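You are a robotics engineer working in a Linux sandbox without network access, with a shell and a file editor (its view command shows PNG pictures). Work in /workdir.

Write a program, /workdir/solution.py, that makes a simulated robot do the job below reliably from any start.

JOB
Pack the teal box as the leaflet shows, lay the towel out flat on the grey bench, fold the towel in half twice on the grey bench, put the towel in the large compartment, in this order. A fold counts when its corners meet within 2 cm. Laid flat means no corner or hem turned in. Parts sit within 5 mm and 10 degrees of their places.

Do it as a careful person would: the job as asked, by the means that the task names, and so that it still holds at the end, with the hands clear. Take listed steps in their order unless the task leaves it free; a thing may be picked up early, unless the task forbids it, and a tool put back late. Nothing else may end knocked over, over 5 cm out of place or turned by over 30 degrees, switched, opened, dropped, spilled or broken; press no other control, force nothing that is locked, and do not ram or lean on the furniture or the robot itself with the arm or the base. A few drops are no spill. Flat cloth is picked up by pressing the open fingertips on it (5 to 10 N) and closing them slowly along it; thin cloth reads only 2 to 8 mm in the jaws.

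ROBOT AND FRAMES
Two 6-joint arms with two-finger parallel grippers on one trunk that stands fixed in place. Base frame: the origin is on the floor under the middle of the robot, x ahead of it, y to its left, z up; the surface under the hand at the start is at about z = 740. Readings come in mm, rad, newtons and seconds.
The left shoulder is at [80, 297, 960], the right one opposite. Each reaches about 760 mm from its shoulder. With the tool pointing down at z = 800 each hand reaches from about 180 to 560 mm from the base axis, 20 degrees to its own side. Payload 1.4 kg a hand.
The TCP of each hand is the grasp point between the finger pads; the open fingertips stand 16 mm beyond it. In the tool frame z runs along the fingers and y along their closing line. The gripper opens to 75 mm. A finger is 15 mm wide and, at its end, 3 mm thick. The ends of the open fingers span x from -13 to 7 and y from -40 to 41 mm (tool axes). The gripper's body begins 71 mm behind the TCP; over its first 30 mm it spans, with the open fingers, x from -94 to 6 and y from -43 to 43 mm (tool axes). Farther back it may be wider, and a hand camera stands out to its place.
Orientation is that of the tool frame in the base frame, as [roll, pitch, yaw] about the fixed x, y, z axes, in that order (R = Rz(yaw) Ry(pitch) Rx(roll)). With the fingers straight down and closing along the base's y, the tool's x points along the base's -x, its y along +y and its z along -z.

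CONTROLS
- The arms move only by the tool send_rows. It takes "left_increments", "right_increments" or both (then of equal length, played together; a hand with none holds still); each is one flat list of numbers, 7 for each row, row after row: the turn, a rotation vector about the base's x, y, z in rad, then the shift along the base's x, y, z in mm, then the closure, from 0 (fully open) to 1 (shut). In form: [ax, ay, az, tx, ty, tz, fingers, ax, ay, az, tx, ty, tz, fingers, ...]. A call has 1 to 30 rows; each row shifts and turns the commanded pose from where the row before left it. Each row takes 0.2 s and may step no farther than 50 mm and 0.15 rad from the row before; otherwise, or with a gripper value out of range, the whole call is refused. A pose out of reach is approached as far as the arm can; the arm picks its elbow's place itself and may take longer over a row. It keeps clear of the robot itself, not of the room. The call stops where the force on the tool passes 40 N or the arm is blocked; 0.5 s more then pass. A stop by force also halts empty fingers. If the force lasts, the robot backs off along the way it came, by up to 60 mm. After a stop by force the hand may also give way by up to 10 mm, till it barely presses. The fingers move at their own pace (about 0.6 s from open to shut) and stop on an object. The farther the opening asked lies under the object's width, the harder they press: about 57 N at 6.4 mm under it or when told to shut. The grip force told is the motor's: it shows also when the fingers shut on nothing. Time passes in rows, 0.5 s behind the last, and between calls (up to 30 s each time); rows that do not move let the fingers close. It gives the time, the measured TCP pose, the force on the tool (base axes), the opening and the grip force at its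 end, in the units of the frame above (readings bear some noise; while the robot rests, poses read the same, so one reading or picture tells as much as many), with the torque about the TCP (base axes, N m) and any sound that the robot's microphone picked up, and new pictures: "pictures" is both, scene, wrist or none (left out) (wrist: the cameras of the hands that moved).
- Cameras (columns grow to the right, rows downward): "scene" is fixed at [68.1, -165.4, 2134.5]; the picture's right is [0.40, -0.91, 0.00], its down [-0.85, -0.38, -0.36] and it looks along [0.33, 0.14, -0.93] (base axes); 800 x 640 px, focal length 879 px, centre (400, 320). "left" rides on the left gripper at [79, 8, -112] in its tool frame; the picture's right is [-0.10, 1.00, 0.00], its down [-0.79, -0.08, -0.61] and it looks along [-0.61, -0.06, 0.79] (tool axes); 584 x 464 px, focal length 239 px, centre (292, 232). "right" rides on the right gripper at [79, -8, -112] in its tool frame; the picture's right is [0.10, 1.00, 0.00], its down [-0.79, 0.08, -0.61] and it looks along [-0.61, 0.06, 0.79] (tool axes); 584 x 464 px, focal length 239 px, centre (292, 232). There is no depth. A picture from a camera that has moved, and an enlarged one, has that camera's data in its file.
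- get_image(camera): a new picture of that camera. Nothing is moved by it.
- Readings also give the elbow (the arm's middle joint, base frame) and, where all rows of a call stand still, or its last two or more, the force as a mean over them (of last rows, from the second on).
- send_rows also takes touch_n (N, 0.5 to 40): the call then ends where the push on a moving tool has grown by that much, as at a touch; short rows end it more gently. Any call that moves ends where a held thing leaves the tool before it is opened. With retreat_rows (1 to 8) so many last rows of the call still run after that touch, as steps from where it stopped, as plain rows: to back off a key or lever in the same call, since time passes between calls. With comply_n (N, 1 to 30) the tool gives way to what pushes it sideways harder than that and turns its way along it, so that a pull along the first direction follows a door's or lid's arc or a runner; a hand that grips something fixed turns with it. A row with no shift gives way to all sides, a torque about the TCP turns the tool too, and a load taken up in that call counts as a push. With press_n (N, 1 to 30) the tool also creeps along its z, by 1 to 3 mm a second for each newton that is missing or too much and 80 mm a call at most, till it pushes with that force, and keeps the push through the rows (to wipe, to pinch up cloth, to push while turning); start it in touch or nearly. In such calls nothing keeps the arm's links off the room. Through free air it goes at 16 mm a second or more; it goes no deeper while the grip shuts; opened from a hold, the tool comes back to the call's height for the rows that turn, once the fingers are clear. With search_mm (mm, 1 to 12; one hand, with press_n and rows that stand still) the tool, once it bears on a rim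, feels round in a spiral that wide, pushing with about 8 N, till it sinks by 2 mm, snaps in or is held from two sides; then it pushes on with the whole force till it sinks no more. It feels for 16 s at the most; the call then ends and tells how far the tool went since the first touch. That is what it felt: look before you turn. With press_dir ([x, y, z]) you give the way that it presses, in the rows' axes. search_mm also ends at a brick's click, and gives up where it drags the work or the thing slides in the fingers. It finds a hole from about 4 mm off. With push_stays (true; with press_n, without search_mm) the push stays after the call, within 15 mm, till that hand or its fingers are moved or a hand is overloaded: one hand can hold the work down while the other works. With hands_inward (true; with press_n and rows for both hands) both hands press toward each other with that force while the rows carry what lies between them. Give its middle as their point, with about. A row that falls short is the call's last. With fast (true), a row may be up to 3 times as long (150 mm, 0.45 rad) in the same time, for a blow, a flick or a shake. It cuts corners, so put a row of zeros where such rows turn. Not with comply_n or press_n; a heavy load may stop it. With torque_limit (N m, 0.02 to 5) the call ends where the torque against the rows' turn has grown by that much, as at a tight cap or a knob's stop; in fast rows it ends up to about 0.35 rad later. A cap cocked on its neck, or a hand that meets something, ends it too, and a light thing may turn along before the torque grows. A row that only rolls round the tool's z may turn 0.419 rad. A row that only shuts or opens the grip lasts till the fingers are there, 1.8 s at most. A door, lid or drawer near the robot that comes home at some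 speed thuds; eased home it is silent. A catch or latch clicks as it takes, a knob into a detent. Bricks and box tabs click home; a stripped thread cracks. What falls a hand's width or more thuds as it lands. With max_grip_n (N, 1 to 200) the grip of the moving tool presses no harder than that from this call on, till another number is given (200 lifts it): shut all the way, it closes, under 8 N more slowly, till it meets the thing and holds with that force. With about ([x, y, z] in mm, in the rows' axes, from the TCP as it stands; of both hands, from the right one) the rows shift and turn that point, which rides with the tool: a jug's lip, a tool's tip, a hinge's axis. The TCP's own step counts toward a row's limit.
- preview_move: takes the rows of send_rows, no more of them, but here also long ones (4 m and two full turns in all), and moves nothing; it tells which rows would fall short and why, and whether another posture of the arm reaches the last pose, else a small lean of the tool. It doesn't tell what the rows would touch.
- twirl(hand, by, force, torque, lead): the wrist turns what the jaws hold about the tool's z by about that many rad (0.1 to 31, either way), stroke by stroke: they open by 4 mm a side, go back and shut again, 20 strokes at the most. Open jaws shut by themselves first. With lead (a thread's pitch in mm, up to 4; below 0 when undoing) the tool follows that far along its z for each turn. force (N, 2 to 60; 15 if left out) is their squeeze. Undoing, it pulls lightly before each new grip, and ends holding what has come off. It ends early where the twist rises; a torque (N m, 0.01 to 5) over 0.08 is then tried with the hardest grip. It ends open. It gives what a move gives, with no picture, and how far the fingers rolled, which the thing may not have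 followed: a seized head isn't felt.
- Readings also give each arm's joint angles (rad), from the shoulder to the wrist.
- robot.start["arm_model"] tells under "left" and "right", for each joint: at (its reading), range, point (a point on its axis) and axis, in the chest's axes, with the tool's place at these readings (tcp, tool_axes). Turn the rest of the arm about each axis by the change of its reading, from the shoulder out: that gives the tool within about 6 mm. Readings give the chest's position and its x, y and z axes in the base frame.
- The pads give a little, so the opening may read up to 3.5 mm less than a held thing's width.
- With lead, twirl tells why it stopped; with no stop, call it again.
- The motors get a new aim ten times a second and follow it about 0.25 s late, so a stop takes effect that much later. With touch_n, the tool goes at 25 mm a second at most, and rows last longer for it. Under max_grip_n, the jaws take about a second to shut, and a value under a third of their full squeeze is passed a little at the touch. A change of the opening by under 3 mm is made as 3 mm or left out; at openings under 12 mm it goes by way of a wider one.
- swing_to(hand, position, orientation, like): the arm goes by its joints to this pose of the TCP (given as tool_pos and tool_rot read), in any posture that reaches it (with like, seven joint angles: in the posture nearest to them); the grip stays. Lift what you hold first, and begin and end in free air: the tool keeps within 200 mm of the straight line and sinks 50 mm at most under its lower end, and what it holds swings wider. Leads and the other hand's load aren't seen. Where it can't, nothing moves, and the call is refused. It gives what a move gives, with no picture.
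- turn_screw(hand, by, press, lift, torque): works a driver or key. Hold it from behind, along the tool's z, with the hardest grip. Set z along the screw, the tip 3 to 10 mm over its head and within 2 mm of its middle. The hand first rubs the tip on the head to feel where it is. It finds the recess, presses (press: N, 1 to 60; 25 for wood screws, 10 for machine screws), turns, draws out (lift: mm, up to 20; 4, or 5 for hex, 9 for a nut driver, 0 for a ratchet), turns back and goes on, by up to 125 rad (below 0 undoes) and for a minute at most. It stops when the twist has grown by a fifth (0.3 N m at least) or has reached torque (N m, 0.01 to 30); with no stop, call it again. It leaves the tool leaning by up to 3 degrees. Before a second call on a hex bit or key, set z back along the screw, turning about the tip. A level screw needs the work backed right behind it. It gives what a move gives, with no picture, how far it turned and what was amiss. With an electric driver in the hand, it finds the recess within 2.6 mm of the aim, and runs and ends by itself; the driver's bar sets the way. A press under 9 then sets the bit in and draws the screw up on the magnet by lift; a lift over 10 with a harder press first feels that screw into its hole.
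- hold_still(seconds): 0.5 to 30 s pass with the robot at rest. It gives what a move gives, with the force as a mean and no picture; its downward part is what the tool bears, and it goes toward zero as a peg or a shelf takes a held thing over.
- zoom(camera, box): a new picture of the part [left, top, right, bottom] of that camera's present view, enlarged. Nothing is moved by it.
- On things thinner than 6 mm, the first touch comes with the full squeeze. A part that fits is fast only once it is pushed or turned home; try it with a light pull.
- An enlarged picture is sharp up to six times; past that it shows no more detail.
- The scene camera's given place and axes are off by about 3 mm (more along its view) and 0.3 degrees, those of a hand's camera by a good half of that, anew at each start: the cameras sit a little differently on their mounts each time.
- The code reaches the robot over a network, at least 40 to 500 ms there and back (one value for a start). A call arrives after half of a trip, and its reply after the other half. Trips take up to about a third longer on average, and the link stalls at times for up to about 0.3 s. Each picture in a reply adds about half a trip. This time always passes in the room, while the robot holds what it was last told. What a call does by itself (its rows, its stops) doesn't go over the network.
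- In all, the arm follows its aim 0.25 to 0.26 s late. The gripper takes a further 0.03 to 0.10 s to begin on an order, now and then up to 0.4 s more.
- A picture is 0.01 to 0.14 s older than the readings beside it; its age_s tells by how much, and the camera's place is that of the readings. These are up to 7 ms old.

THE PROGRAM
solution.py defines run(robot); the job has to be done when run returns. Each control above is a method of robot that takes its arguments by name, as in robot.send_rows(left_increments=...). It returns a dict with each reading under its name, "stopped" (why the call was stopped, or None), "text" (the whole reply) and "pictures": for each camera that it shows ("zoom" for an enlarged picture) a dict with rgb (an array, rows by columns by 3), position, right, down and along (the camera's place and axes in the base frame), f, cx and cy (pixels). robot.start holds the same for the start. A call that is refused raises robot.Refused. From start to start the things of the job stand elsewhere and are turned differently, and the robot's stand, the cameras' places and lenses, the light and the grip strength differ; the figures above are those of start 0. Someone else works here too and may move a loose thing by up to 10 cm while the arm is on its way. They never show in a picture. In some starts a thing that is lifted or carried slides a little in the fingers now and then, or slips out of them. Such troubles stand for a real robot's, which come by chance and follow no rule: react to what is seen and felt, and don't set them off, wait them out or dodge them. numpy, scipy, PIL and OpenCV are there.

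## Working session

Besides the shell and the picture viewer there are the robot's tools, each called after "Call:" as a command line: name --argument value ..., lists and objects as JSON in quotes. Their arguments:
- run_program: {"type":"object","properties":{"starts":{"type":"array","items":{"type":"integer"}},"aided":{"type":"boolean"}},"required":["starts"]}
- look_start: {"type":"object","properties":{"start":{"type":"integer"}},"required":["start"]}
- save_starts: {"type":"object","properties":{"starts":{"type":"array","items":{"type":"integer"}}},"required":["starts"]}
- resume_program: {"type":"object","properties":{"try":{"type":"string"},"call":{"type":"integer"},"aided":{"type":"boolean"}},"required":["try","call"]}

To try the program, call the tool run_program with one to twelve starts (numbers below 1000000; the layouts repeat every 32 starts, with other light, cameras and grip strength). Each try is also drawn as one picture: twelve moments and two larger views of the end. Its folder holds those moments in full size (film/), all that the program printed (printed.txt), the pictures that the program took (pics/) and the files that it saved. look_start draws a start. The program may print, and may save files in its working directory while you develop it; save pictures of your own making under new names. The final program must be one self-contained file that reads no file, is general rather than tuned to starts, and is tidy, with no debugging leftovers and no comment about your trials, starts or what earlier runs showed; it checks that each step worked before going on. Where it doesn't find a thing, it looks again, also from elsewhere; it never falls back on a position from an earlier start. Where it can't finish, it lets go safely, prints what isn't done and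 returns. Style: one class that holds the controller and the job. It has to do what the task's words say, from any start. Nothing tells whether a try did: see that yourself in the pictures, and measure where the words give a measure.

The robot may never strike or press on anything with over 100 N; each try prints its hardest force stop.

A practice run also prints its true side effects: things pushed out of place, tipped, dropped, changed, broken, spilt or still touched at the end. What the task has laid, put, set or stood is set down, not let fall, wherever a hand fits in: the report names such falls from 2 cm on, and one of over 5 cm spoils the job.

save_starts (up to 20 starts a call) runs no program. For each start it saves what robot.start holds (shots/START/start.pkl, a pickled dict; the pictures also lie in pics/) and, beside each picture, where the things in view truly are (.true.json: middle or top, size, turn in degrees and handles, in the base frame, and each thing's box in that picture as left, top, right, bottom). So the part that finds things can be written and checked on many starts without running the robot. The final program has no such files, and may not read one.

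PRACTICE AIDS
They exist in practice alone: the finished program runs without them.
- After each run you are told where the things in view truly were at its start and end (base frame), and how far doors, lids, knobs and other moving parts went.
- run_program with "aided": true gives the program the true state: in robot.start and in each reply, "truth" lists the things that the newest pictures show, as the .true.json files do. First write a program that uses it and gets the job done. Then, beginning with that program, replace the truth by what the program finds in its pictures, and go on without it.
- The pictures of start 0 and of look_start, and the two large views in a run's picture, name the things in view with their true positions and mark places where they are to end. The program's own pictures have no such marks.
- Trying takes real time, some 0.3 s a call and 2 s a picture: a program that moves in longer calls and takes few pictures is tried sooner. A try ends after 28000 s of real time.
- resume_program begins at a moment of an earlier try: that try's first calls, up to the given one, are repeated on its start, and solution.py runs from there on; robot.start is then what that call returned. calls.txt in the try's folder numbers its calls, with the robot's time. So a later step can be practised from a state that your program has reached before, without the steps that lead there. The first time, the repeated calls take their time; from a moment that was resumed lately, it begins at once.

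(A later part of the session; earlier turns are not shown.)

```bash
cd /workdir; cat src/a_head.py src/d_cloth.py src/e_ctl.py
```

```text
"""Pack the bath gift box, then lay out, fold and stow the towel.

Lengths are in mm and angles in rad. A pose is a 4 x 4 matrix in the base frame, as the scene
camera sees it. The arms' readings are corrected with what the hand cameras see of the box.
"""
import collections
import contextlib
import itertools
from types import SimpleNamespace as Record

import cv2
import numpy as np

DEG = np.pi / 180
UP = np.array([0.0, 0.0, 1.0])
HANDS, SIDES = ('left', 'right'), {'left': 1, 'right': -1}
BENCH = 740.0

# The robot.
OPEN, GRIP_FORCE = 75.0, {'inlay': 22.0, 'bottle': 35.0, 'soap': 35.0}
FRICTION_LAG = np.array([0.3, 1.25, 0.9, 0.85, 0.85, 0.75]) * DEG
JOINT_GIVE = np.array([0.4, 0.07, 0.04, 0.04, 0.2, 0.15])
GIVE_RANGE = np.array([0.35, 3.0, 3.0, 3.0, 0.9, 0.9]) * DEG
STEADY = np.array([0.05, 0.06, 0.07, 0.1, 0.12, 0.2]) * DEG
PLATE_FRONT, PLATE_SIDE, PLATE_BOTTOM, PLATE_TOP = 157.0, 432.0, 795.0, 856.0
FINGER_OUTLINE = [(7, 16, 3), (-7, 16, 3), (7, 4, 5), (-13, 4, 5), (7, -10, 8), (-21, -10, 8),
                  (7, -25, 11), (-31, -25, 11), (7, -40, 14), (-45, -40, 14), (7, -55, 18),
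                  (-66, -55, 18)]
HOVER, TRAVEL_HEIGHT, SPARE, HIGH_REACH = 70.0, 885.0, 14.0, 670.0
TIP = np.array([0.0, 0.0, 16.0])
# How far off the joint readings, the arm's base and the hand camera's mount may be.
ARM_DOUBT = np.r_[np.array([0.7, 0.7, 1.0, 3.0, 3.0, 3.0]) * DEG, 8, 8, 6, 1.7, 1.7, 1.7]

# The map of the bench.
MAP_CORNER, MAP_CELL, MAP_SHAPE = np.array([60.0, -750.0]), 2.5, (320, 600)

# The gift set. In the box's and the inlay's frame x points to the far wall and y to the left.
BOX_SIZE, WALL, FLOOR = (302.0, 206.0, 36.0), 3.0, 4.0
DIVIDER_X, SMALL_X, LARGE_X = 53.5, 101.5, -48.0
SIZES = {'inlay': (90.0, 197.0, 20.0), 'bottle': (26.0, 26.0, 64.0), 'soap': (24.0, 42.0, 44.0)}
BAND = 4.5
HOLE_SIZES = {'bottle': (29.0, 29.0), 'soap': (27.0, 45.0)}
LEAFLET = {
    'red': ('bottle', 21.5, -70.5),
    'green': ('bottle', 21.5, -23.5),
    'blue': ('bottle', 21.5, 23.5),
    'orange': ('bottle', 21.5, 70.5),
    'cream': ('soap', -21.5, -63.0),
    'pink': ('soap', -21.5, 0.0),
    'purple': ('soap', -21.5, 63.0),
}
# Colours as log(red / green), log(blue / green), once the picture is white-balanced.
COLOURS = {
    'red': (0.68, 0.08), 'green': (-0.46, -0.24), 'blue': (-0.24, 0.47), 'orange': (0.58, -0.5),
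    'cream': (0.065, -0.16), 'pink': (0.4, 0.15), 'purple': (0.41, 0.68), 'gold': (0.17, -0.7),
    'teal': (-0.8, 0.05), 'towel': (0.49, 0.21),
}

# The towel: its side, one layer's thickness, what it reads in the jaws, the push to pinch it.
TOWEL, LAYER, THINNEST, TWO_LAYERS, PINCH_FORCE = 300.0, 6.0, 1.5, 6.8, 7.0
# Laying it down by a hem: the share of the way gone, and the hem's height.
LAYING = [(0.0, 320), (0.02, 295), (0.1, 262), (0.2, 228), (0.4, 165), (0.63, 95), (0.8, 45),
          (0.9, 22), (1.0, 11)]
# Flat, folded once and twice: least and most size, and how far a corner may be from square.
FOLDED_SIZES = [((291, 291), (312, 312), 13), ((138, 288), (165, 316), 18),
                ((135, 135), (172, 172), 24)]


# ---------------------------------------------------------------- the towel's shape

def left_of(direction):
    return np.array([-direction[1], direction[0]])


def towel_mask(view, corner, size, thickness):
    """The largest patch of towel on a map with 1 mm cells, less what its thickness adds."""
    like = likeness(view, 'towel')
    seen = np.minimum(*[top_view(view, like, corner, size, 1.0, BENCH + z) for z in (1, thickness)])
    seen = cv2.morphologyEx(np.uint8(seen > 0.4), cv2.MORPH_CLOSE, np.ones((5, 5)))
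    count, labels, stats, _ = cv2.connectedComponentsWithStats(seen)
    return labels == (1 + stats[1:, 4].argmax() if count > 1 else -1)


def bare_bench(view, corner, size):
    """The cells of such a map that a hand camera sees to be well clear of the towel."""
    bare = np.float32((likeness(view, 'towel') < 0.2) & (view.image.mean(2) > 60))
    for frame, centre, half in view.riders:
        pixels = project(view, transform(view.pose @ frame, block_corners(centre, half)))
        cv2.fillConvexPoly(bare, cv2.convexHull(np.int32(pixels)), 0)
    return top_view(view, cv2.erode(bare, np.ones((9, 9))), corner, size, 1.0, BENCH + 3) > 0.5


def towel_shape(view, corner, size, above=None):
    """What a picture shows of the towel: its points, its outline and the rectangle around it."""
    possible = True if above is None else ~bare_bench(above, corner, size)
    mask = towel_mask(view, corner, size, LAYER) & possible
    if mask.sum() < 0.08 * TOWEL ** 2 or mask.sum() > mask[2:-2, 2:-2].sum():
        return None
    slab = mask & towel_mask(view, corner, size, min(LAYER * TOWEL ** 2 / mask.sum(), 4 * LAYER))
    points = np.argwhere(mask) + corner
    outline = max(cv2.findContours(np.uint8(mask), cv2.RETR_EXTERNAL, cv2.CHAIN_APPROX_NONE)[0],
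                  key=len)[:, 0, ::-1] + corner
    spans = np.linalg.norm(outline[::3, None] - outline[::3], axis=2)
    ends = outline[::3][list(np.unravel_index(spans.argmax(), spans.shape))]
    corners = cv2.boxPoints(cv2.minAreaRect(np.float32(np.argwhere(slab) + corner))).astype(float)
    return Record(points=points, outline=outline, centre=points.mean(0), ends=ends, corners=corners,
                  share=slab.sum() / TOWEL ** 2, span=spans.max(),
                  size=np.sort(np.linalg.norm(corners[:2] - corners[1:3], axis=1)))


def side_between(shape, a, b):
    """A side of the towel: its left and right end, and by how much the cloth misses them."""
    across, ends = left_of(unit(b - a)), np.array([a, b] if a[1] > b[1] else [b, a])
    misses = [np.linalg.norm(shape.outline - end, axis=1).min() for end in ends]
    return Record(ends=ends, length=np.linalg.norm(b - a), miss=max(misses),
                  inward=across * np.sign(across @ (shape.centre - a)))


def sides_of(shape):
    """The sides of the rectangle around the towel."""
    return [side_between(shape, shape.corners[i - 1], shape.corners[i]) for i in range(4)]


def is_folded(shape, times):
    """Whether the towel lies neatly, folded so many times."""
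    least, most, miss = FOLDED_SIZES[times]
    return (np.all((least <= shape.size) & (shape.size <= most))
            and max(side.miss for side in sides_of(shape)) < miss
            and shape.share * TOWEL ** 2 > 0.86 * shape.size.prod())


def tip_at(shape, point):
    """The tip of cloth next to a point, and the direction that leads into it."""
    point = shape.outline[np.linalg.norm(shape.outline - point, axis=1).argmin()]
    near = shape.points[np.linalg.norm(shape.points - point, axis=1) < 45]
    return Record(point=point, inward=unit(near.mean(0) - point))


def apex_of(shape):
    """The outline's farthest point from the line between its ends, and how far that is."""
    heights = np.abs((shape.outline - shape.ends[0]) @ left_of(unit(shape.ends[1] - shape.ends[0])))
    return shape.outline[heights.argmax()], heights.max()


class Setback(Exception):
    """A step did not go as meant; the job looks at the bench again and goes on from there."""


class GiftPacker:
    def __init__(self, robot):
        self.robot, start = robot, robot.start
        self.things = {name: new_thing(name, name) for name in ('box', 'inlay')}
        self.things.update({name: new_thing(name, entry[0]) for name, entry in LEAFLET.items()})
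        self.box, self.inlay = self.things['box'], self.things['inlay']
        self.scene, self.scene_lift = make_view(start['pictures']['scene']), 0.0
        self.cloth, self.ground = np.zeros((2, *MAP_SHAPE), bool)
        self.arms = {}
        for hand in HANDS:
            arm = measure_arm(start['arm_model'][hand], np.array(start['chest position']))
            vars(arm).update(hand=hand, errors=np.zeros(12), doubt=np.diag(ARM_DOUBT ** 2),
                             residual=pose(), lag=FRICTION_LAG.copy(), opening=OPEN, held=None,
                             calibrated=False)
            self.arms[hand] = arm
        self.read(start)
        for hand, arm in self.arms.items():
            arm.command = arm.q
            view = make_view(start['pictures'][hand])
            arm.mount, arm.gains = np.linalg.inv(forward(arm, arm.q)) @ view.pose, view.gains
        self.site = self.obstacles = self.folds = self.last_grip = None
        self.tries, self.misses = collections.Counter(), 0
        self.truth = None  #dbg

    # ------------------------------------------------------------ moving

    def read(self, reply):
        self.reply = reply
        for hand, arm in self.arms.items():
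            roll, pitch, yaw = reply[hand + '_tool_rot']
            turn = rotation(UP * yaw) @ rotation((0, pitch, 0)) @ rotation((roll, 0, 0))
            arm.q = inverse(arm, pose(reply[hand + '_tool_pos'], turn))
            arm.width = reply[hand + '_width']

    @staticmethod
    def modelled_tool(arm, errors):
        q = arm.q + errors[:6] - give(arm.command - arm.q)
        return shifted(forward(arm, q), errors[6:9])

    def tool(self, arm):
        """Where the tool truly is."""
        return self.modelled_tool(arm, arm.errors) @ arm.residual

    def anchor(self, arm):
        """Make the commanded pose known again, by commanding the pose that is read."""
        arm.command = arm.q
        with contextlib.suppress(self.robot.Refused):
            self.read(self.robot.swing_to(
                hand=arm.hand, position=self.reply[arm.hand + '_tool_pos'],
                orientation=self.reply[arm.hand + '_tool_rot'],
                like=self.reply[arm.hand + '_joint angles']))

    @staticmethod
    def commands(arm, path):
        """Joint commands that run ahead of a path of true poses by what friction holds back."""
        q, commands = arm.q, []
        lead = np.clip(arm.command - q, -arm.lag - DEG, arm.lag + DEG)
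        for wanted in joints_for(arm, np.array(path) @ np.linalg.inv(arm.residual)):
            step = wanted + give(lead) - q
            moving = np.abs(step) > STEADY
            loaded = lead * np.sign(step) > 0.5 * arm.lag
            far = np.minimum(np.abs(step) / (3 * DEG), 1)
            fresh = np.sign(step) * arm.lag * (0.85 + 0.15 * far)
            lead = lead + moving * np.where(loaded, far, 1) * (fresh - lead)
            q = np.where(moving, wanted + give(lead), q)
            commands.append(within_limits(arm, q + lead))
        return commands

    def rows(self, commands, rest=0):
        """The increments for each hand that play these joint commands together."""
        count = max(len(steps) for steps in commands.values())
        rows = {hand: [] for hand in commands}
        for i in range(count + rest):
            pairs = {}
            for hand, steps in commands.items():
                arm = self.arms[hand]
                steps = [arm.command, *steps]
                pairs[hand] = [forward(arm, steps[min(k, len(steps) - 1)]) for k in (i, i + 1)]
            ways = {hand: gap(after, before) for hand, (before, after) in pairs.items()}
            parts = 1 + int(max(max(np.linalg.norm(way[:3]) / 0.148, np.linalg.norm(way[3:]) / 49.5)
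                                for way in ways.values()))
            for hand, way in ways.items():
                rows[hand] += [[*way / parts, 1 - self.arms[hand].opening / OPEN]] * parts
        return {hand: np.array(listed) for hand, listed in rows.items()}

    def play(self, commands, rest, options):
        """Send the joint commands; returns whether all of them were played."""
        rows = self.rows(commands, rest)
        for first in range(0, max(len(listed) for listed in rows.values()), 30):
            self.read(self.robot.send_rows(
                **{hand + '_increments': listed[first:first + 30].ravel().tolist()
                   for hand, listed in rows.items()}, **options))
            stopped = self.reply['stopped']
            if stopped or any('reach' in key for key in self.reply):
                self.note('halt', stopped, [v for k, v in self.reply.items() if 'reach' in k])  #dbg
                for hand in commands:
                    self.anchor(self.arms[hand])
                if stopped:
                    raise Setback(f'the arm was stopped: {stopped}')
                return False
        return True

    def drive(self, commands, rest=0, **options):
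        """Play joint commands; where the arm falls a little short of one, go on with the next."""
        before = {hand: self.arms[hand].q for hand in commands}
        for _ in range(5):
            if self.play(commands, rest, options):
                break
            away = {hand: [np.linalg.norm(forward(self.arms[hand], q)[:3, 3]
                                          - forward(self.arms[hand], self.arms[hand].q)[:3, 3])
                           for q in steps] for hand, steps in commands.items()}
            if all(distances[-1] < 15 for distances in away.values()):
                return
            commands = {hand: steps[min(np.argmin(away[hand]) + 2, len(steps) - 1):]
                        for hand, steps in commands.items()}
        else:
            raise Setback('the arm does not reach that far')
        for hand, steps in commands.items():
            arm = self.arms[hand]
            last = steps[-1] - (steps[-3] if len(steps) > 2 else before[hand])
            arm.command = steps[-1]
            lead = (arm.command - arm.q) * np.sign(last)
            sound = (np.abs(last) > DEG) & (np.abs(arm.q - before[hand]) > 3 * DEG) & (rest > 0)
            arm.lag += 0.15 * sound * np.clip(lead - arm.lag, -0.4 * DEG, 0.4 * DEG)

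    def move(self, paths, rest=1, **options):
        """Take the tools along paths of true poses, given by hand."""
        self.drive({hand: self.commands(self.arms[hand], path) for hand, path in paths.items()},
                   rest, **options)

    def set_fingers(self, openings, rest=0, **options):
        for hand, opening in openings.items():
            self.arms[hand].opening = float(np.clip(opening, 0, OPEN))
        self.drive({hand: [self.arms[hand].command] for hand in openings}, rest, **options)

    def glide(self, arm, target, step=12.0):
        self.move({arm.hand: line(self.tool(arm), target, step)})

    def approach(self, arm, target, tolerance, point=(0, 0, 0), back=12 * UP, tries=4):
        """Come down until a point that rides with the tool is right over its place.

        Friction makes the tool miss alike each time, so it comes again, aiming off by that much.
        Returns this offset.
        """
        offset = np.zeros(3)
        for attempt in range(tries):
            if attempt:
                self.move({arm.hand: line(self.tool(arm), shifted(target, offset + back), 8)}, 0)
            self.glide(arm, shifted(target, offset), 6)
            error = transform(target, point) - transform(self.tool(arm), point)
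            self.note('approach', error)  #dbg
            offset = offset + 0.6 * error
            if np.linalg.norm(error * (1, 1, 0.4)) < tolerance:
                break
        return offset

    def route(self, arm, target, start=None):
        """A path to the target that rises first, crosses above the things and then comes down."""
        start = self.tool(arm) if start is None else start
        ends = [shifted(end, UP * max(TRAVEL_HEIGHT - end[2, 3], 0)) for end in (start, target)]
        a, b = joints_for(arm, ends)
        path, last = line(start, ends[0], 25), ends[0]
        for share in np.linspace(0, 1, 120)[1:-1]:
            tool = shifted(forward(arm, a + share * (b - a) + arm.errors[:6]), arm.errors[6:9])
            tool[2, 3] = max(tool[2, 3], TRAVEL_HEIGHT)
            tool[0, 3] = min(tool[0, 3], max(ends[0][0, 3], ends[1][0, 3], 450))
            if len(line(last, tool, 36, 0.105)) > 1:
                path.append(last := tool)
        return path + [ends[1]] + line(ends[1], target, 20)

    def travel(self, targets):
        for hand in targets:
            self.arms[hand].residual = pose()
        self.move({hand: self.route(self.arms[hand], target) for hand, target in targets.items()})
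        for hand, target in targets.items():
            arm = self.arms[hand]
            if np.abs(arm.command - arm.q).max() > 3.5 * DEG:
                self.note('DESYNC', hand, (arm.command - arm.q) / DEG)  #dbg
                self.anchor(arm)
                self.glide(arm, target)

    def park(self, hands=HANDS):
        """Swing the arms out to the sides, clear of the scene camera's view of the work."""
        targets = {}
        for hand in hands:
            arm = self.arms[hand]
            yaw = np.sign(arm.base[1]) * 75 * DEG
            spot = transform(level_pose(*arm.base[:2], 0, yaw), (300, 0, 960))
            if np.linalg.norm(self.tool(arm)[:3, 3] - spot) > 60:
                targets[hand] = tool_pose(spot, yaw, 10 * DEG)
        if targets:
            self.travel(targets)
        for hand in targets:
            self.anchor(self.arms[hand])

    def feasible(self, arm, path):
        """Whether the robot itself finds every pose of the path in reach."""
        poses = [forward(arm, within_limits(arm, q)) for q in [arm.command, *joints_for(arm, path)]]
        rows = [value for before, after in zip(poses, poses[1:])
                for value in (*gap(after, before), 1 - arm.opening / OPEN)]
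        reply = self.robot.preview_move(**{arm.hand + '_increments': [float(v) for v in rows]})
        self.note('preview', reply['text'][:400])  #dbg
        return 'fall short' not in reply['text']

    def note(self, *words):  #dbg
        with open('log.txt', 'a') as f:  #dbg
            print(f"{self.reply['t']:.0f}", *[np.round(w, 2) if isinstance(w, (np.ndarray, float, np.floating)) or (isinstance(w, list) and w and isinstance(w[0], float)) else w for w in words], file=f)  #dbg
```

```bash
cd /workdir; cat dev/fe.py dev/st.py dev/ly.py dev/xr.py dev/xr.txt mk.sh build.sh; python dev/st.py 051
```

```text
"""fe.py runglob...: signed fold errors"""
import glob,re,sys,numpy as np
np.set_printoptions(linewidth=200)
for d in sorted(sum((glob.glob('/workdir/runs/'+a+'*') for a in sys.argv[1:]),[])):
    L=open(d+'/log.txt').read().split('\n'); idx=[i for i,l in enumerate(L) if ' SHAPE ' in l]; order=None
    C=lambda k: np.array(eval(re.search(r'\[\[.*\]\]',L[k+1])[0]))
    for a,b in zip(idx,idx[1:]):
        st=[l.split()[2] for l in L[a:b] if ' STEP ' in l]
        if not st or st[0]=='None' or 'TOWEL' not in L[a+1]: continue
        sb=[l[-30:] for l in L[a:b] if 'SETBACK' in l]; c0,c=C(a),C(b); f=lambda v:'(%d,%d)'%tuple(v[:2])
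        w=[re.findall(r'\[(.*?)\]',l) for l in L[a:b] if ' carried ' in l]; w=[x.split()[-1] for x in w[0]] if w else ''
        mat=[l.split(' ',2)[2] for l in L[a:b] if ' material ' in l]
        if st[0]=='0':
            near=np.argsort(c0[:,0]); far=near[2:]; near=near[:2]; nl,nr=near[np.argsort(-c0[near,1])]; fl,fr=far[np.argsort(-c0[far,1])]; order=(fl,nl,nr,fr)
            print(d[-11:],L[a].split()[0],'F1 top-bottom L',f(c[nl]-c[fl]),'R',f(c[nr]-c[fr]),w,sb,L[b].split(' ',2)[2][:32])
        else:
            o=order or np.argsort(c[:,2]); dd=np.linalg.norm(c[:,None,:2]-c[:,:2],axis=2)
            print(' '*11,L[a].split()[0],'F2' if st[0]=='1' else 'ST',*[f(c[k]-c[o[0]]) for k in o[1:]],'E%d'%dd.max(),w,mat,sb,L[b].split(' ',2)[2][:32])
"""st.py runprefix: per-step summary"""
import sys,glob,re,ast,numpy as np
for d in sorted(glob.glob('/workdir/runs/'+sys.argv[1]+'*')):
    out=[];sh=None;T=None
    try: L=open(d+'/log.txt').read().split('\n')
    except: continue
    for i,l in enumerate(L):
        w=l.split(' ',2)
        if len(w)<3: continue
        if w[1]=='SHAPE':
            m=re.match(r'([\d.]+) \[ ?(\d+)\. +(\d+)\.\] D(\d+) (\[.*\]) (\d+)',w[2]); sh,a,b,D,miss,h=m.groups(); miss=max(eval(miss))
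            m=re.match(r'\d+ TOWEL (\[\[.*\]\]) ([\d.]+)',L[i+1]); e=''
            if m:
                c=np.array(eval(m[1]))[:,:2]; dd=np.linalg.norm(c[:,None]-c,axis=2)
                if .4<float(sh)<.6 and int(b)<330 and int(a)<180: e=' e%d'%np.sort(dd,1)[:,1].max()
                if float(sh)<.3 and int(b)<200: e=' E%d'%dd.max()
            out.append(f'| {w[0]} {sh[1:]} {a}x{b} m{miss}{e}')
        if w[1]=='ACT': out.append(w[2])
        if w[1]=='STEP' and w[2][0]!='N': out.append('F'+w[2][0])
        if w[1]=='SETBACK': out.append('!'+w[2][-28:] if 'stopped' not in w[2] else '!'+w[2][35:75])
    print(d[-11:],' '.join(out))
import sys,glob,pickle; sys.path.insert(0,'/workdir/dev')
from main import *
ims=[]
for f in sorted(sum((glob.glob('/workdir/runs/'+a+'*/ly_*.pkl') for a in sys.argv[1:]),[])):
    view,near,along,inward,folds,T=pickle.load(open(f,'rb'))
    z=BENCH+20+4*(folds==3)
    u,v=np.meshgrid(np.arange(100,-30,-.4),np.arange(60,-30,-.4),indexing='ij')
    P=np.dstack([near+u[...,None]*along+v[...,None]*inward,np.full(u.shape,z)])
    im=np.uint8(np.clip(sample(view.image,project(view,P))[:,:,::-1]*1.5,0,255)).copy()
    T=np.array(T); E=np.linalg.norm(T[:,None,:2]-T[:,:2],axis=2).max()
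    cv2.putText(im,f[14:].replace('_start','s').replace('/ly','')[:-4],(2,14),0,.45,(0,255,255),1); cv2.putText(im,'E%d'%E,(2,34),0,.6,(0,255,255),2)
    ims.append(im)
while len(ims)%8: ims.append(ims[0]*0)
cv2.imwrite('/workdir/dev/t.jpg',np.vstack([np.hstack(ims[i:i+8]) for i in range(0,len(ims),8)]))
"""resume harness: reads /workdir/dev/xr.txt: state path, steps, folds"""
from main import *
import pickle, os, traceback, glob
np.set_printoptions(precision=1, suppress=True, linewidth=200)
def run(robot):
    cfg={}; exec(open('/workdir/dev/xr.txt').read(),cfg)
    s=GiftPacker.__new__(GiftPacker)
    vars(s).update(scene_lift=0.0,folds=None,last_grip=None,tries=collections.Counter(),misses=0)
    vars(s).update(pickle.load(open(glob.glob('/workdir/runs/'+cfg['state'])[0],'rb'))); s.robot=robot; s.read(robot.start); s.scene_view(); os.makedirs('ov',exist_ok=True)
    if getattr(s,"site",None) is None: s.site=s.box.pose[:2,3]
    for a in s.arms.values():
        if not getattr(a,'gains',None) is not None: a.gains=s.hand_view(a).gains
    try:
        if 'pre' in cfg: cfg['pre'](s)
        s.do_towel(cfg['steps'])
    except Setback: s.see_towel()
    except Exception as e: print(repr(e),traceback.extract_tb(e.__traceback__)[-1]); s.note(traceback.format_exc())
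state='048_start0/st_877.pkl'; steps=3
def pre(s): s.slide={2:40,4:24}; s.folds=1
#!/bin/bash
/workdir/build.sh
printf 'import sys\nsys.path.insert(0,"/workdir/dev")\nfrom %s import run\n' $1 > /workdir/solution.py; date
#!/bin/bash
cd /workdir/src; cat [a-z]_*.py > /workdir/dev/main.py
051_start12 | 446 .19 135x215 m66 draw | 483 .28 161x251 m71 draw | 525 .39 159x290 m72 draw | 569 .37 151x372 m83 diag | 611 .48 193x380 m118 diag | 661 .47 197x423 m146 tri !he fingers caught two layers | 702 .46 197x409 m134 tri !he fingers caught two layers | 742 .48 200x408 m133 draw | 789 .39 164x385 m115 diag | 842 .49 202x419 m145 tri !gers did not catch the towel | 882 .50 205x413 m142 tri | 940 .96 299x300 m28 open-1 | 1000 .97 298x301 m8 F0 | 1052 .49 150x300 m8 e13 F1 | 1086 .24 148x160 m14 E23 F2 | 1138 .24 151x153 m10 E16
051_start14 ! 5 (left hand): the held thing left the  ! 8 (left hand): the held thing left the  | 461 .20 140x223 m86 draw | 503 .31 149x253 m77 draw | 541 .32 162x283 m66 draw | 578 .33 156x286 m72 draw | 615 .45 182x336 m123 draw | 653 .44 166x381 m104 diag | 698 .44 201x406 m138 tri | 761 .45 202x396 m138 tri !he fingers caught two layers | 798 .45 196x395 m135 draw | 843 .42 182x382 m112 diag | 886 .45 207x392 m136 tri !he fingers caught two layers | 922 .44 200x393 m132 tri !he fingers caught two layers | 954 .43 194x392 m131 draw | 991 .42 215x299 m144 draw | 1027 .37 146x303 m42 draw | 1067 .42 156x372 m105 diag | 1115 .43 205x405 m139 tri !he fingers caught two layers | 1158 .44 198x400 m132 tri | 1214 .91 295x296 m16 open-1 | 1262 .97 298x302 m6 F0 | 1312 .48 147x300 m5 e9 F1 | 1350 .24 149x154 m7 E18 F2 | 1401 .23 149x150 m7 E17
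051_start15 | 477 .21 150x236 m93 draw | 515 .33 152x298 m80 draw | 554 .40 144x358 m76 draw | 597 .55 198x390 m101 diag | 641 .44 206x403 m139 tri !he fingers caught two layers | 685 .44 195x397 m132 tri !he fingers caught two layers | 725 .44 192x399 m131 draw | 769 .41 168x377 m109 diag | 814 .44 197x402 m142 tri !he fingers caught two layers | 851 .44 194x395 m132 tri !he fingers caught two layers | 895 .44 197x388 m131 draw | 944 .45 188x346 m94 draw | 986 .41 159x356 m88 draw | 1025 .52 165x392 m75 diag | 1070 .45 204x403 m138 tri !he fingers caught two layers | 1109 .45 200x399 m134 tri !he fingers caught two layers | 1149 .45 198x398 m133 draw | 1194 .40 150x355 m70 draw | 1230 .43 219x336 m144 diag | 1281 .49 291x302 m207 tri !he fingers caught two layers | 1318 .48 206x403 m135 tri !he fingers caught two layers | 1354 .48 202x401 m134 draw | 1396 .38 132x388 m89 diag | 1443 .44 193x411 m140 tri | 1500 .45 286x286 m192 tri | 1556 .45 285x287 m190 draw | 1593 .42 228x277 m150 draw | 1635 .37 193x289 m115 draw | 1673 .40 155x326 m66 draw | 1711 .32 118x342 m60 draw | 1757 .42 155x328 m74 e206 draw | 1795 .40 159x374 m81 diag | 1838 .46 204x410 m141 tri !he fingers caught two layers | 1874 .46 200x402 m135 tri !he fingers caught two layers | 1910 .46 200x404 m135 draw | 1953 .56 216x395 m126 diag | 1996 .44 209x402 m139 tri | 2059 .46 203x401 m140 tri | 2124 .46 284x288 m189 draw | 2166 .47 173x382 m107 diag | 2214 .43 202x407 m140 tri !he fingers caught two layers | 2257 .43 195x399 m135 tri !he fingers caught two layers | 2297 .43 195x404 m139 draw | 2342 .40 166x365 m91 draw | 2378 .41 159x353 m73 draw | 2421 .34 125x361 m72 draw | 2462 .39 169x330 m102 draw | 2501 .60 196x410 m82 diag | 2547 .44 204x402 m139 tri !he fingers caught two layers | 2583 .45 199x395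 m133 tri !he fingers caught two layers | 2618 .45 201x394 m135 draw | 2658 .48 189x346 m86 draw | 2695 .41 142x311 m38 e127 draw | 2737 .46 168x368 m97 draw | 2781 .54 194x376 m92 diag | 2824 .43 196x391 m141 tri | 2886 .72 283x292 m94 open1 | 2951 .96 296x298 m10 F0 | 3003 .47 146x300 m6 e10 F1 | 3039 .24 147x160 m14 E23 F2 | 3092 .24 151x154 m10 E23
051_start17 !he inlay is not where it was | 494 .21 135x230 m79 draw | 538 .28 146x277 m50 draw | 587 .42 152x334 m70 draw | 631 .31 156x285 m75 draw | 679 .42 148x360 m68 draw | 724 .37 136x379 m79 diag | 772 .46 199x421 m146 tri !he fingers caught two layers | 821 .45 190x418 m137 tri | 891 .81 289x295 m48 open1 | 945 .84 293x298 m39 open1 | 1000 .87 295x299 m33 open-1p | 1065 .93 298x298 m10 F0 | 1125 .49 157x298 m28 e17 draw | 1176 .32 148x273 m64 draw | 1215 .37 161x255 m60 draw | 1258 .32 119x292 m25 draw | 1308 .37 210x252 m97 draw | 1355 .32 138x301 m70 draw | 1399 .33 137x284 m47 draw | 1446 .34 159x301 m87 draw | 1488 .31 129x305 m70 draw | 1529 .34 160x275 m81 draw ! arm does not reach that far | 1565 .34 160x275 m81 draw | 1605 .34 201x212 m79 draw | 1648 .40 168x366 m77 draw | 1692 .41 188x327 m137 draw | 1738 .56 247x300 m89 diag | 1789 .44 202x407 m140 tri !he fingers caught two layers | 1833 .44 197x396 m131 tri !he fingers caught two layers | 1878 .44 194x398 m131 draw | 1920 .44 194x372 m122 diag !es not reach the towel there | 1959 .43 197x378 m131 diag !es not reach the towel there | 2000 .43 200x373 m127 draw | 2038 .44 180x364 m67 draw | 2079 .47 178x391 m97 diag | 2132 .43 207x401 m138 tri !he fingers caught two layers | 2175 .44 200x396 m132 tri !he fingers caught two layers | 2221 .44 198x398 m133 draw | 2275 .40 179x376 m105 diag | 2327 .51 292x300 m201 tri | 2388 .97 298x301 m8 F0 | 2458 .49 149x300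 m8 e12 F1 | 2497 .24 145x153 m5 E12 F2 | 2554 .24 145x154 m8 E12
051_start18 ! arm does not reach that far ! arm does not reach that far ! arm does not reach that far ! arm does not reach that far ! arm does not reach that far ! arm does not reach that far ! arm does not reach that far ! arm does not reach that far ! arm does not reach that far ! arm does not reach that far ! arm does not reach that far | 801 .21 140x236 m88 draw | 842 .34 125x348 m70 draw | 893 .42 162x368 m97 diag | 942 .44 192x397 m138 tri !gers did not catch the towel | 988 .44 196x385 m133 tri | 1063 .71 285x293 m93 open1 | 1128 .94 298x300 m17 open1 | 1181 .96 298x299 m9 F0 | 1239 .48 148x299 m5 e11 F1 | 1280 .24 147x156 m8 E15 F2 | 1339 .24 151x154 m9 E14
051_start19 | 429 .22 147x227 m93 draw | 470 .37 150x308 m71 draw | 516 .44 182x270 m66 draw | 558 .59 192x404 m80 diag | 600 .44 202x405 m139 tri | 664 .47 275x294 m188 tri | 723 .49 281x292 m189 draw | 759 .47 173x374 m92 diag | 808 .42 194x404 m140 tri | 862 .94 298x300 m14 open-1 | 916 .98 298x302 m9 F0 | 971 .48 148x300 m4 e5 F1 | 1005 .24 147x159 m16 E22 F2 | 1056 .23 150x153 m10 E19
051_start20 | 443 .19 143x214 m73 draw | 488 .32 143x321 m66 draw | 528 .29 109x324 m47 draw | 567 .55 171x385 m78 diag | 611 .44 202x398 m134 tri !he fingers caught two layers | 650 .43 193x398 m130 tri !he fingers caught two layers | 691 .43 191x396 m128 draw | 736 .40 155x397 m102 diag | 780 .46 200x397 m127 tri !he fingers caught two layers | 820 .46 198x390 m128 tri !he fingers caught two layers | 864 .45 197x388 m128 draw | 904 .36 160x371 m100 diag | 950 .48 191x402 m117 tri | 1019 .83 286x297 m31 open-1 | 1081 .97 299x300 m7 F0 | 1138 .47 146x298 m4 e19 F1 | 1172 .23 145x153 m12 E16 F2 | 1228 .23 144x147 m4 E13
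051_start22 | 436 .20 142x231 m92 draw | 477 .27 135x275 m60 draw | 517 .31 134x297 m68 draw | 552 .30 122x273 m41 draw | 599 .28 146x263 m70 draw | 642 .21 99x243 m22 draw | 686 .30 131x269 m36 draw | 729 .33 134x289 m50 draw | 771 .36 165x282 m81 draw | 811 .25 159x208 m70 draw | 855 .26 155x206 m49 draw | 892 .32 157x345 m102 draw | 937 .28 128x325 m74 draw | 982 .24 125x265 m48 draw | 1023 .28 135x269 m47 draw | 1063 .22 118x218 m43 draw | 1109 .40 148x386 m56 diag | 1155 .49 205x421 m145 tri | 1222 .95 298x300 m9 F0 | 1276 .48 149x300 m8 e8 F1 | 1310 .25 155x155 m14 E20 F2 | 1361 .25 152x159 m11 E21
051_start23 | 419 .20 143x238 m95 draw | 467 .30 158x297 m90 draw | 513 .44 187x293 m73 draw | 562 .43 185x291 m71 draw | 604 .26 128x295 m74 draw | 646 .35 146x355 m61 draw | 687 .37 142x366 m78 diag | 735 .45 190x425 m141 tri | 801 .46 203x419 m147 tri | 863 .47 204x418 m147 draw | 901 .38 177x369 m101 diag | 952 .49 200x422 m147 tri | 1014 .49 207x415 m142 tri !he fingers caught two layers | 1049 .49 204x413 m138 draw | 1090 .39 148x388 m103 diag | 1138 .47 200x419 m145 tri | 1200 .95 298x299 m9 F0 | 1260 .48 147x297 m6 e8 F1 | 1299 .24 148x158 m16 E21 F2 | 1353 .23 148x149 m11 E21
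051_start24 | 446 .21 140x233 m90 draw | 488 .35 162x298 m81 draw | 534 .36 136x340 m57 draw | 572 .40 149x367 m83 draw | 616 .40 151x372 m85 diag | 670 .54 270x331 m169 tri | 734 .97 299x301 m24 open-1 | 783 .97 297x303 m19 open1 | 834 .97 299x301 m24 open-1 | 887 .97 296x301 m15 open-1 | 946 .96 297x303 m22 open1p | 991 .91 294x296 m37 draw !gers did not catch the towel | 1028 .93 297x297 m36 draw | 1065 .40 142x362 m68 draw | 1104 .33 157x334 m81 draw | 1151 .28 139x266 m45 draw | 1192 .47 202x265 m65 draw | 1229 .44 172x339 m88 draw | 1271 .58 199x400 m90 diag | 1313 .43 200x404 m137 tri !he fingers caught two layers | 1361 .43 197x398 m132 tri | 1427 .46 192x400 m131 draw | 1464 .47 179x378 m106 diag | 1514 .47 206x410 m138 tri | 1572 .47 275x295 m192 tri | 1629 .47 276x293 m192 draw | 1673 .44 182x378 m115 diag | 1721 .46 192x406 m133 tri | 1790 .96 299x300 m23 open-1 | 1836 .96 298x299 m21 open1 | 1889 .97 299x300 m23 open-1 | 1946 .98 298x301 m20 open-1 | 2012 .98 299x300 m20 open1 | 2065 .97 299x299 m24 draw | 2109 .43 166x362 m83 draw | 2149 .38 134x369 m62 draw | 2186 .48 170x372 m80 draw | 2228 .32 131x371 m81 diag | 2275 .49 200x422 m145 tri | 2341 .86 269x299 m26 open-1 | 2395 .87 269x299 m6 open1 | 2449 .97 299x300 m23 open-1 !gers did not catch the towel | 2493 .97 298x299 m15 open-1 | 2552 .97 299x301 m19 open1 | 2605 .97 298x300 m27 draw | 2646 .38 157x363 m105 draw | 2686 .44 174x348 m74 draw | 2730 .30 140x357 m103 draw | 2769 .48 181x346 m70 draw | 2811 .37 152x358 m99 draw | 2862 .43 172x329 m100 e199 draw | 2905 .43 162x371 m91 diag | 2951 .47 208x406 m138 tri !he fingers caught two layers | 2996 .47 208x400 m134 tri !he fingers caught two layers | 3039 .47 213x389 m133 draw | 3084 .39 161x326 m98 draw | 3121 .32 134x325 m63 draw | 3164 .47 162x364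 m66 draw | 3204 .48 184x376 m107 diag | 3254 .46 190x407 m125 tri !he fingers caught two layers | 3297 .46 202x398 m131 tri | 3357 .88 296x297 m35 open-1p | 3408 .94 298x300 m15 open1 | 3460 .97 299x300 m28 open-1 | 3519 .97 299x301 m11 F0 | 3577 .48 148x298 m3 e5 F1 | 3615 .24 151x152 m10 E17 F2 | 3670 .24 149x149 m5 E15
```

```bash
cd /workdir; grep -n "halt\|SETBACK\|PLAN\|preview" runs/051_start18/log.txt | head -60 | cut -c1-330; echo; grep -A1 "SHAPE 0.9" runs/051_start24/log.txt | cut -c1-200
```

```text
22:22 halt None ["row 13 (row 13: the arm would meet the robot's body; short by 13.0 mm and 0.052 rad)"]
23:25 halt None ["row 1 (row 1: the arm would meet the robot's body; short by 14.0 mm and 0.07 rad)"]
24:27 halt None ["row 1 (row 1: the arm would meet the robot's body; short by 18.0 mm and 0.07 rad)"]
25:29 halt None ["row 1 (row 1: the arm would meet the robot's body; short by 19.0 mm and 0.07 rad)"]
26:32 halt None ["row 1 (row 1: the arm would meet the robot's body; short by 18.0 mm and 0.07 rad)"]
27:33 SETBACK the arm does not reach that far
38:42 halt None ["row 14 (row 14: the arm would meet the robot's body; short by 25.0 mm and 0.122 rad)"]
39:45 halt None ["row 1 (row 1: the arm would meet the robot's body; short by 29.0 mm and 0.122 rad)"]
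40:47 halt None ["row 1 (row 1: the arm would meet the robot's body; short by 28.0 mm and 0.122 rad)"]
41:49 halt None ["row 1 (row 1: the arm would meet the robot's body; short by 29.0 mm and 0.105 rad)"]
42:52 halt None ["row 1 (row 1: the arm would meet the robot's body; short by 28.0 mm and 0.105 rad)"]
43:53 SETBACK the arm does not reach that far
54:62 halt None ["row 13 (row 13: the arm would meet the robot's body; short by 4.0 mm and 0.017 rad)"]
55:64 halt None ["row 1 (row 1: the arm would meet the robot's body; short by 14.0 mm and 0.07 rad)"]
56:67 halt None ["row 1 (row 1: the arm would meet the robot's body; short by 14.0 mm and 0.052 rad)"]
57:69 halt None ["row 1 (row 1: the arm would meet the robot's body; short by 29.0 mm and 0.122 rad)"]
58:71 halt None ["row 1 (row 1: the arm would meet the robot's body; short by 29.0 mm and 0.105 rad)"]
59:72 SETBACK the arm does not reach that far
70:82 halt None ["row 14 (row 14: the arm would meet the robot's body; short by 26.0 mm and 0.122 rad)"]
71:84 halt None ["row 1 (row 1: the arm would meet the robot's body; short by 30.0 mm and 0.122 rad)"]
72:86 halt None ["row 1 (row 1: the arm would meet the robot's body; short by 29.0 mm and 0.122 rad)"]
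73:89 halt None ["row 1 (row 1: the arm would meet the robot's body; short by 27.0 mm and 0.105 rad)"]
74:91 halt None ["row 1 (row 1: the arm would meet the robot's body; short by 27.0 mm and 0.105 rad)"]
75:92 SETBACK the arm does not reach that far
86:102 halt None ["row 14 (row 14: the arm would meet the robot's body; short by 25.0 mm and 0.122 rad)"]
87:105 halt None ["row 1 (row 1: the arm would meet the robot's body; short by 28.0 mm and 0.122 rad)"]
88:107 halt None ["row 1 (row 1: the arm would meet the robot's body; short by 30.0 mm and 0.122 rad)"]
89:109 halt None ["row 1 (row 1: the arm would meet the robot's body; short by 29.0 mm and 0.122 rad)"]
90:111 halt None ["row 1 (row 1: the arm would meet the robot's body; short by 30.0 mm and 0.105 rad)"]
91:112 SETBACK the arm does not reach that far
102:122 halt None ["row 14 (row 14: the arm would meet the robot's body; short by 25.0 mm and 0.122 rad)"]
103:124 halt None ["row 1 (row 1: the arm would meet the robot's body; short by 35.0 mm and 0.14 rad)"]
104:126 halt None ["row 1 (row 1: the arm would meet the robot's body; short by 32.0 mm and 0.14 rad)"]
105:128 halt None ["row 1 (row 1: the arm would meet the robot's body; short by 30.0 mm and 0.122 rad)"]
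106:131 halt None ["row 1 (row 1: the arm would meet the robot's body; short by 30.0 mm and 0.122 rad)"]
107:132 SETBACK the arm does not reach that far
118:141 halt None ["row 13 (row 13: the arm would meet the robot's body; short by 3.0 mm and 0.017 rad)"]
119:143 halt None ["row 1 (row 1: the arm would meet the robot's body; short by 18.0 mm and 0.07 rad)"]
120:145 halt None ["row 1 (row 1: the arm would meet the robot's body; short by 17.0 mm and 0.07 rad)"]
121:147 halt None ["row 1 (row 1: the arm would meet the robot's body; short by 13.0 mm and 0.052 rad)"]
122:149 halt None ["row 1 (row 1: the arm would meet the robot's body; short by 31.0 mm and 0.122 rad)"]
123:150 SETBACK the arm does not reach that far
134:160 halt None ["row 13 (row 13: the arm would meet the robot's body; short by 3.0 mm and 0.017 rad)"]
135:161 halt None ["row 1 (row 1: the arm would meet the robot's body; short by 17.0 mm and 0.07 rad)"]
136:164 halt None ["row 1 (row 1: the arm would meet the robot's body; short by 16.0 mm and 0.07 rad)"]
137:166 halt None ["row 1 (row 1: the arm would meet the robot's body; short by 32.0 mm and 0.14 rad)"]
138:168 halt None ["row 1 (row 1: the arm would meet the robot's body; short by 29.0 mm and 0.122 rad)"]
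139:170 SETBACK the arm does not reach that far
150:179 halt None ["row 13 (row 13: the arm would meet the robot's body; short by 5.0 mm and 0.017 rad)"]
151:181 halt None ["row 1 (row 1: the arm would meet the robot's body; short by 19.0 mm and 0.087 rad)"]
152:182 halt None ["row 1 (row 1: the arm would meet the robot's body; short by 18.0 mm and 0.07 rad)"]
153:185 halt None ["row 1 (row 1: the arm would meet the robot's body; short by 13.0 mm and 0.052 rad)"]
154:187 halt None ["row 1 (row 1: the arm would meet the robot's body; short by 31.0 mm and 0.122 rad)"]
155:188 SETBACK the arm does not reach that far
166:198 halt None ["row 13 (row 13: the arm would meet the robot's body; short by 6.0 mm and 0.035 rad)"]
167:199 halt None ["row 1 (row 1: the arm would meet the robot's body; short by 19.0 mm and 0.087 rad)"]
168:201 halt None ["row 1 (row 1: the arm would meet the robot's body; short by 18.0 mm and 0.087 rad)"]
169:202 halt None ["row 1 (row 1: the arm would meet the robot's body; short by 18.0 mm and 0.087 rad)"]
170:204 halt None ["row 1 (row 1: the arm would meet the robot's body; short by 17.0 mm and 0.07 rad)"]
171:206 SETBACK the arm does not reach that far

734 SHAPE 0.97 [299. 301.] D412 [7, 24, 24, 6] 210
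734 TOWEL [[569, 99, 744], [273, 90, 743], [277, -196, 743], [571, -200, 743]] 1.0 752.0
--
783 SHAPE 0.97 [297. 303.] D414 [8, 19, 19, 7] 203
783 TOWEL [[578, 95, 744], [284, 93, 744], [289, -203, 743], [584, -195, 743]] 0.99 750.0
--
834 SHAPE 0.97 [299. 301.] D413 [7, 24, 24, 5] 209
834 TOWEL [[569, 99, 744], [274, 91, 743], [277, -196, 743], [571, -200, 743]] 1.0 750.0
--
887 SHAPE 0.97 [296. 301.] D410 [9, 15, 15, 6] 202
887 TOWEL [[581, 97, 743], [289, 99, 744], [290, -196, 743], [583, -191, 743]] 1.0 750.0
--
946 SHAPE 0.96 [297. 303.] D412 [9, 22, 22, 9] 199
946 TOWEL [[577, 87, 744], [284, 91, 744], [289, -205, 743], [583, -197, 743]] 1.0 750.0
--
991 SHAPE 0.91 [294. 296.] D409 [10, 37, 37, 10] 204
991 TOWEL [[540, 94, 744], [256, 92, 747], [256, -198, 743], [545, -203, 743]] 0.96 751.0
--
1028 SHAPE 0.93 [297. 297.] D415 [11, 36, 36, 11] 199
1028 TOWEL [[541, 95, 744], [253, 88, 745], [274, -208, 743], [561, -195, 743]] 0.97 749.0
--
1790 SHAPE 0.96 [299. 300.] D409 [10, 23, 23, 5] 211
1790 TOWEL [[276, -197, 743], [274, 89, 746], [567, 102, 745], [570, -196, 744]] 0.99 754.0
--
1836 SHAPE 0.96 [298. 299.] D412 [9, 21, 21, 9] 203
1836 TOWEL [[292, -212, 743], [286, 83, 746], [580, 83, 753], [587, -203, 744]] 0.99 753.0
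--
1889 SHAPE 0.97 [299. 300.] D408 [12, 23, 23, 5] 212
1889 TOWEL [[276, -195, 743], [271, 89, 746], [566, 103, 749], [570, -194, 744]] 0.98 753.0
--
1946 SHAPE 0.98 [298. 301.] D413 [6, 20, 20, 5] 206
1946 TOWEL [[292, -210, 743], [279, 84, 746], [569, 94, 757], [587, -195, 746]] 1.0 757.0
--
2012 SHAPE 0.98 [299. 300.] D413 [7, 20, 20, 6] 205
2012 TOWEL [[289, -205, 743], [280, 90, 746], [570, 97, 755], [583, -195, 746]] 1.0 755.0
--
2065 SHAPE 0.97 [299. 299.] D408 [10, 24, 24, 5] 211
2065 TOWEL [[274, -196, 743], [268, 89, 745], [561, 103, 752], [568, -193, 747]] 0.99 752.0
--
2449 SHAPE 0.97 [299. 300.] D412 [6, 23, 23, 6] 209
2449 TOWEL [[570, -195, 744], [563, 102, 746], [269, 92, 743], [276, -198, 743]] 1.0 750.0
--
2493 SHAPE 0.97 [298. 299.] D406 [12, 15, 15, 9] 206
2493 TOWEL [[586, -184, 746], [581, 91, 755], [290, 99, 743], [291, -198, 743]] 0.98 755.0
--
2552 SHAPE 0.97 [299. 301.] D412 [5, 19, 19, 8] 203
2552 TOWEL [[584, -192, 747], [574, 94, 759], [282, 94, 743], [290, -204, 743]] 1.0 759.0
--
2605 SHAPE 0.97 [298. 300.] D414 [5, 27, 27, 5] 207
2605 TOWEL [[569, -200, 747], [564, 97, 749], [269, 90, 743], [274, -198, 744]] 1.0 750.0
--
3408 SHAPE 0.94 [298. 300.] D411 [5, 15, 15, 9] 205
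3408 TOWEL [[294, 80, 743], [589, 95, 743], [608, -190, 748], [324, -217, 743]] 0.97 752.0
--
3460 SHAPE 0.97 [299. 300.] D416 [5, 28, 28, 5] 208
3460 TOWEL [[265, 93, 743], [560, 103, 743], [569, -196, 744], [273, -197, 743]] 1.0 750.0
--
3519 SHAPE 0.97 [299. 301.] D415 [11, 11, 6, 6] 204
3519 TOWEL [[290, 115, 743], [584, 102, 743], [577, -188, 747], [281, -182, 743]] 1.0 750.0
```

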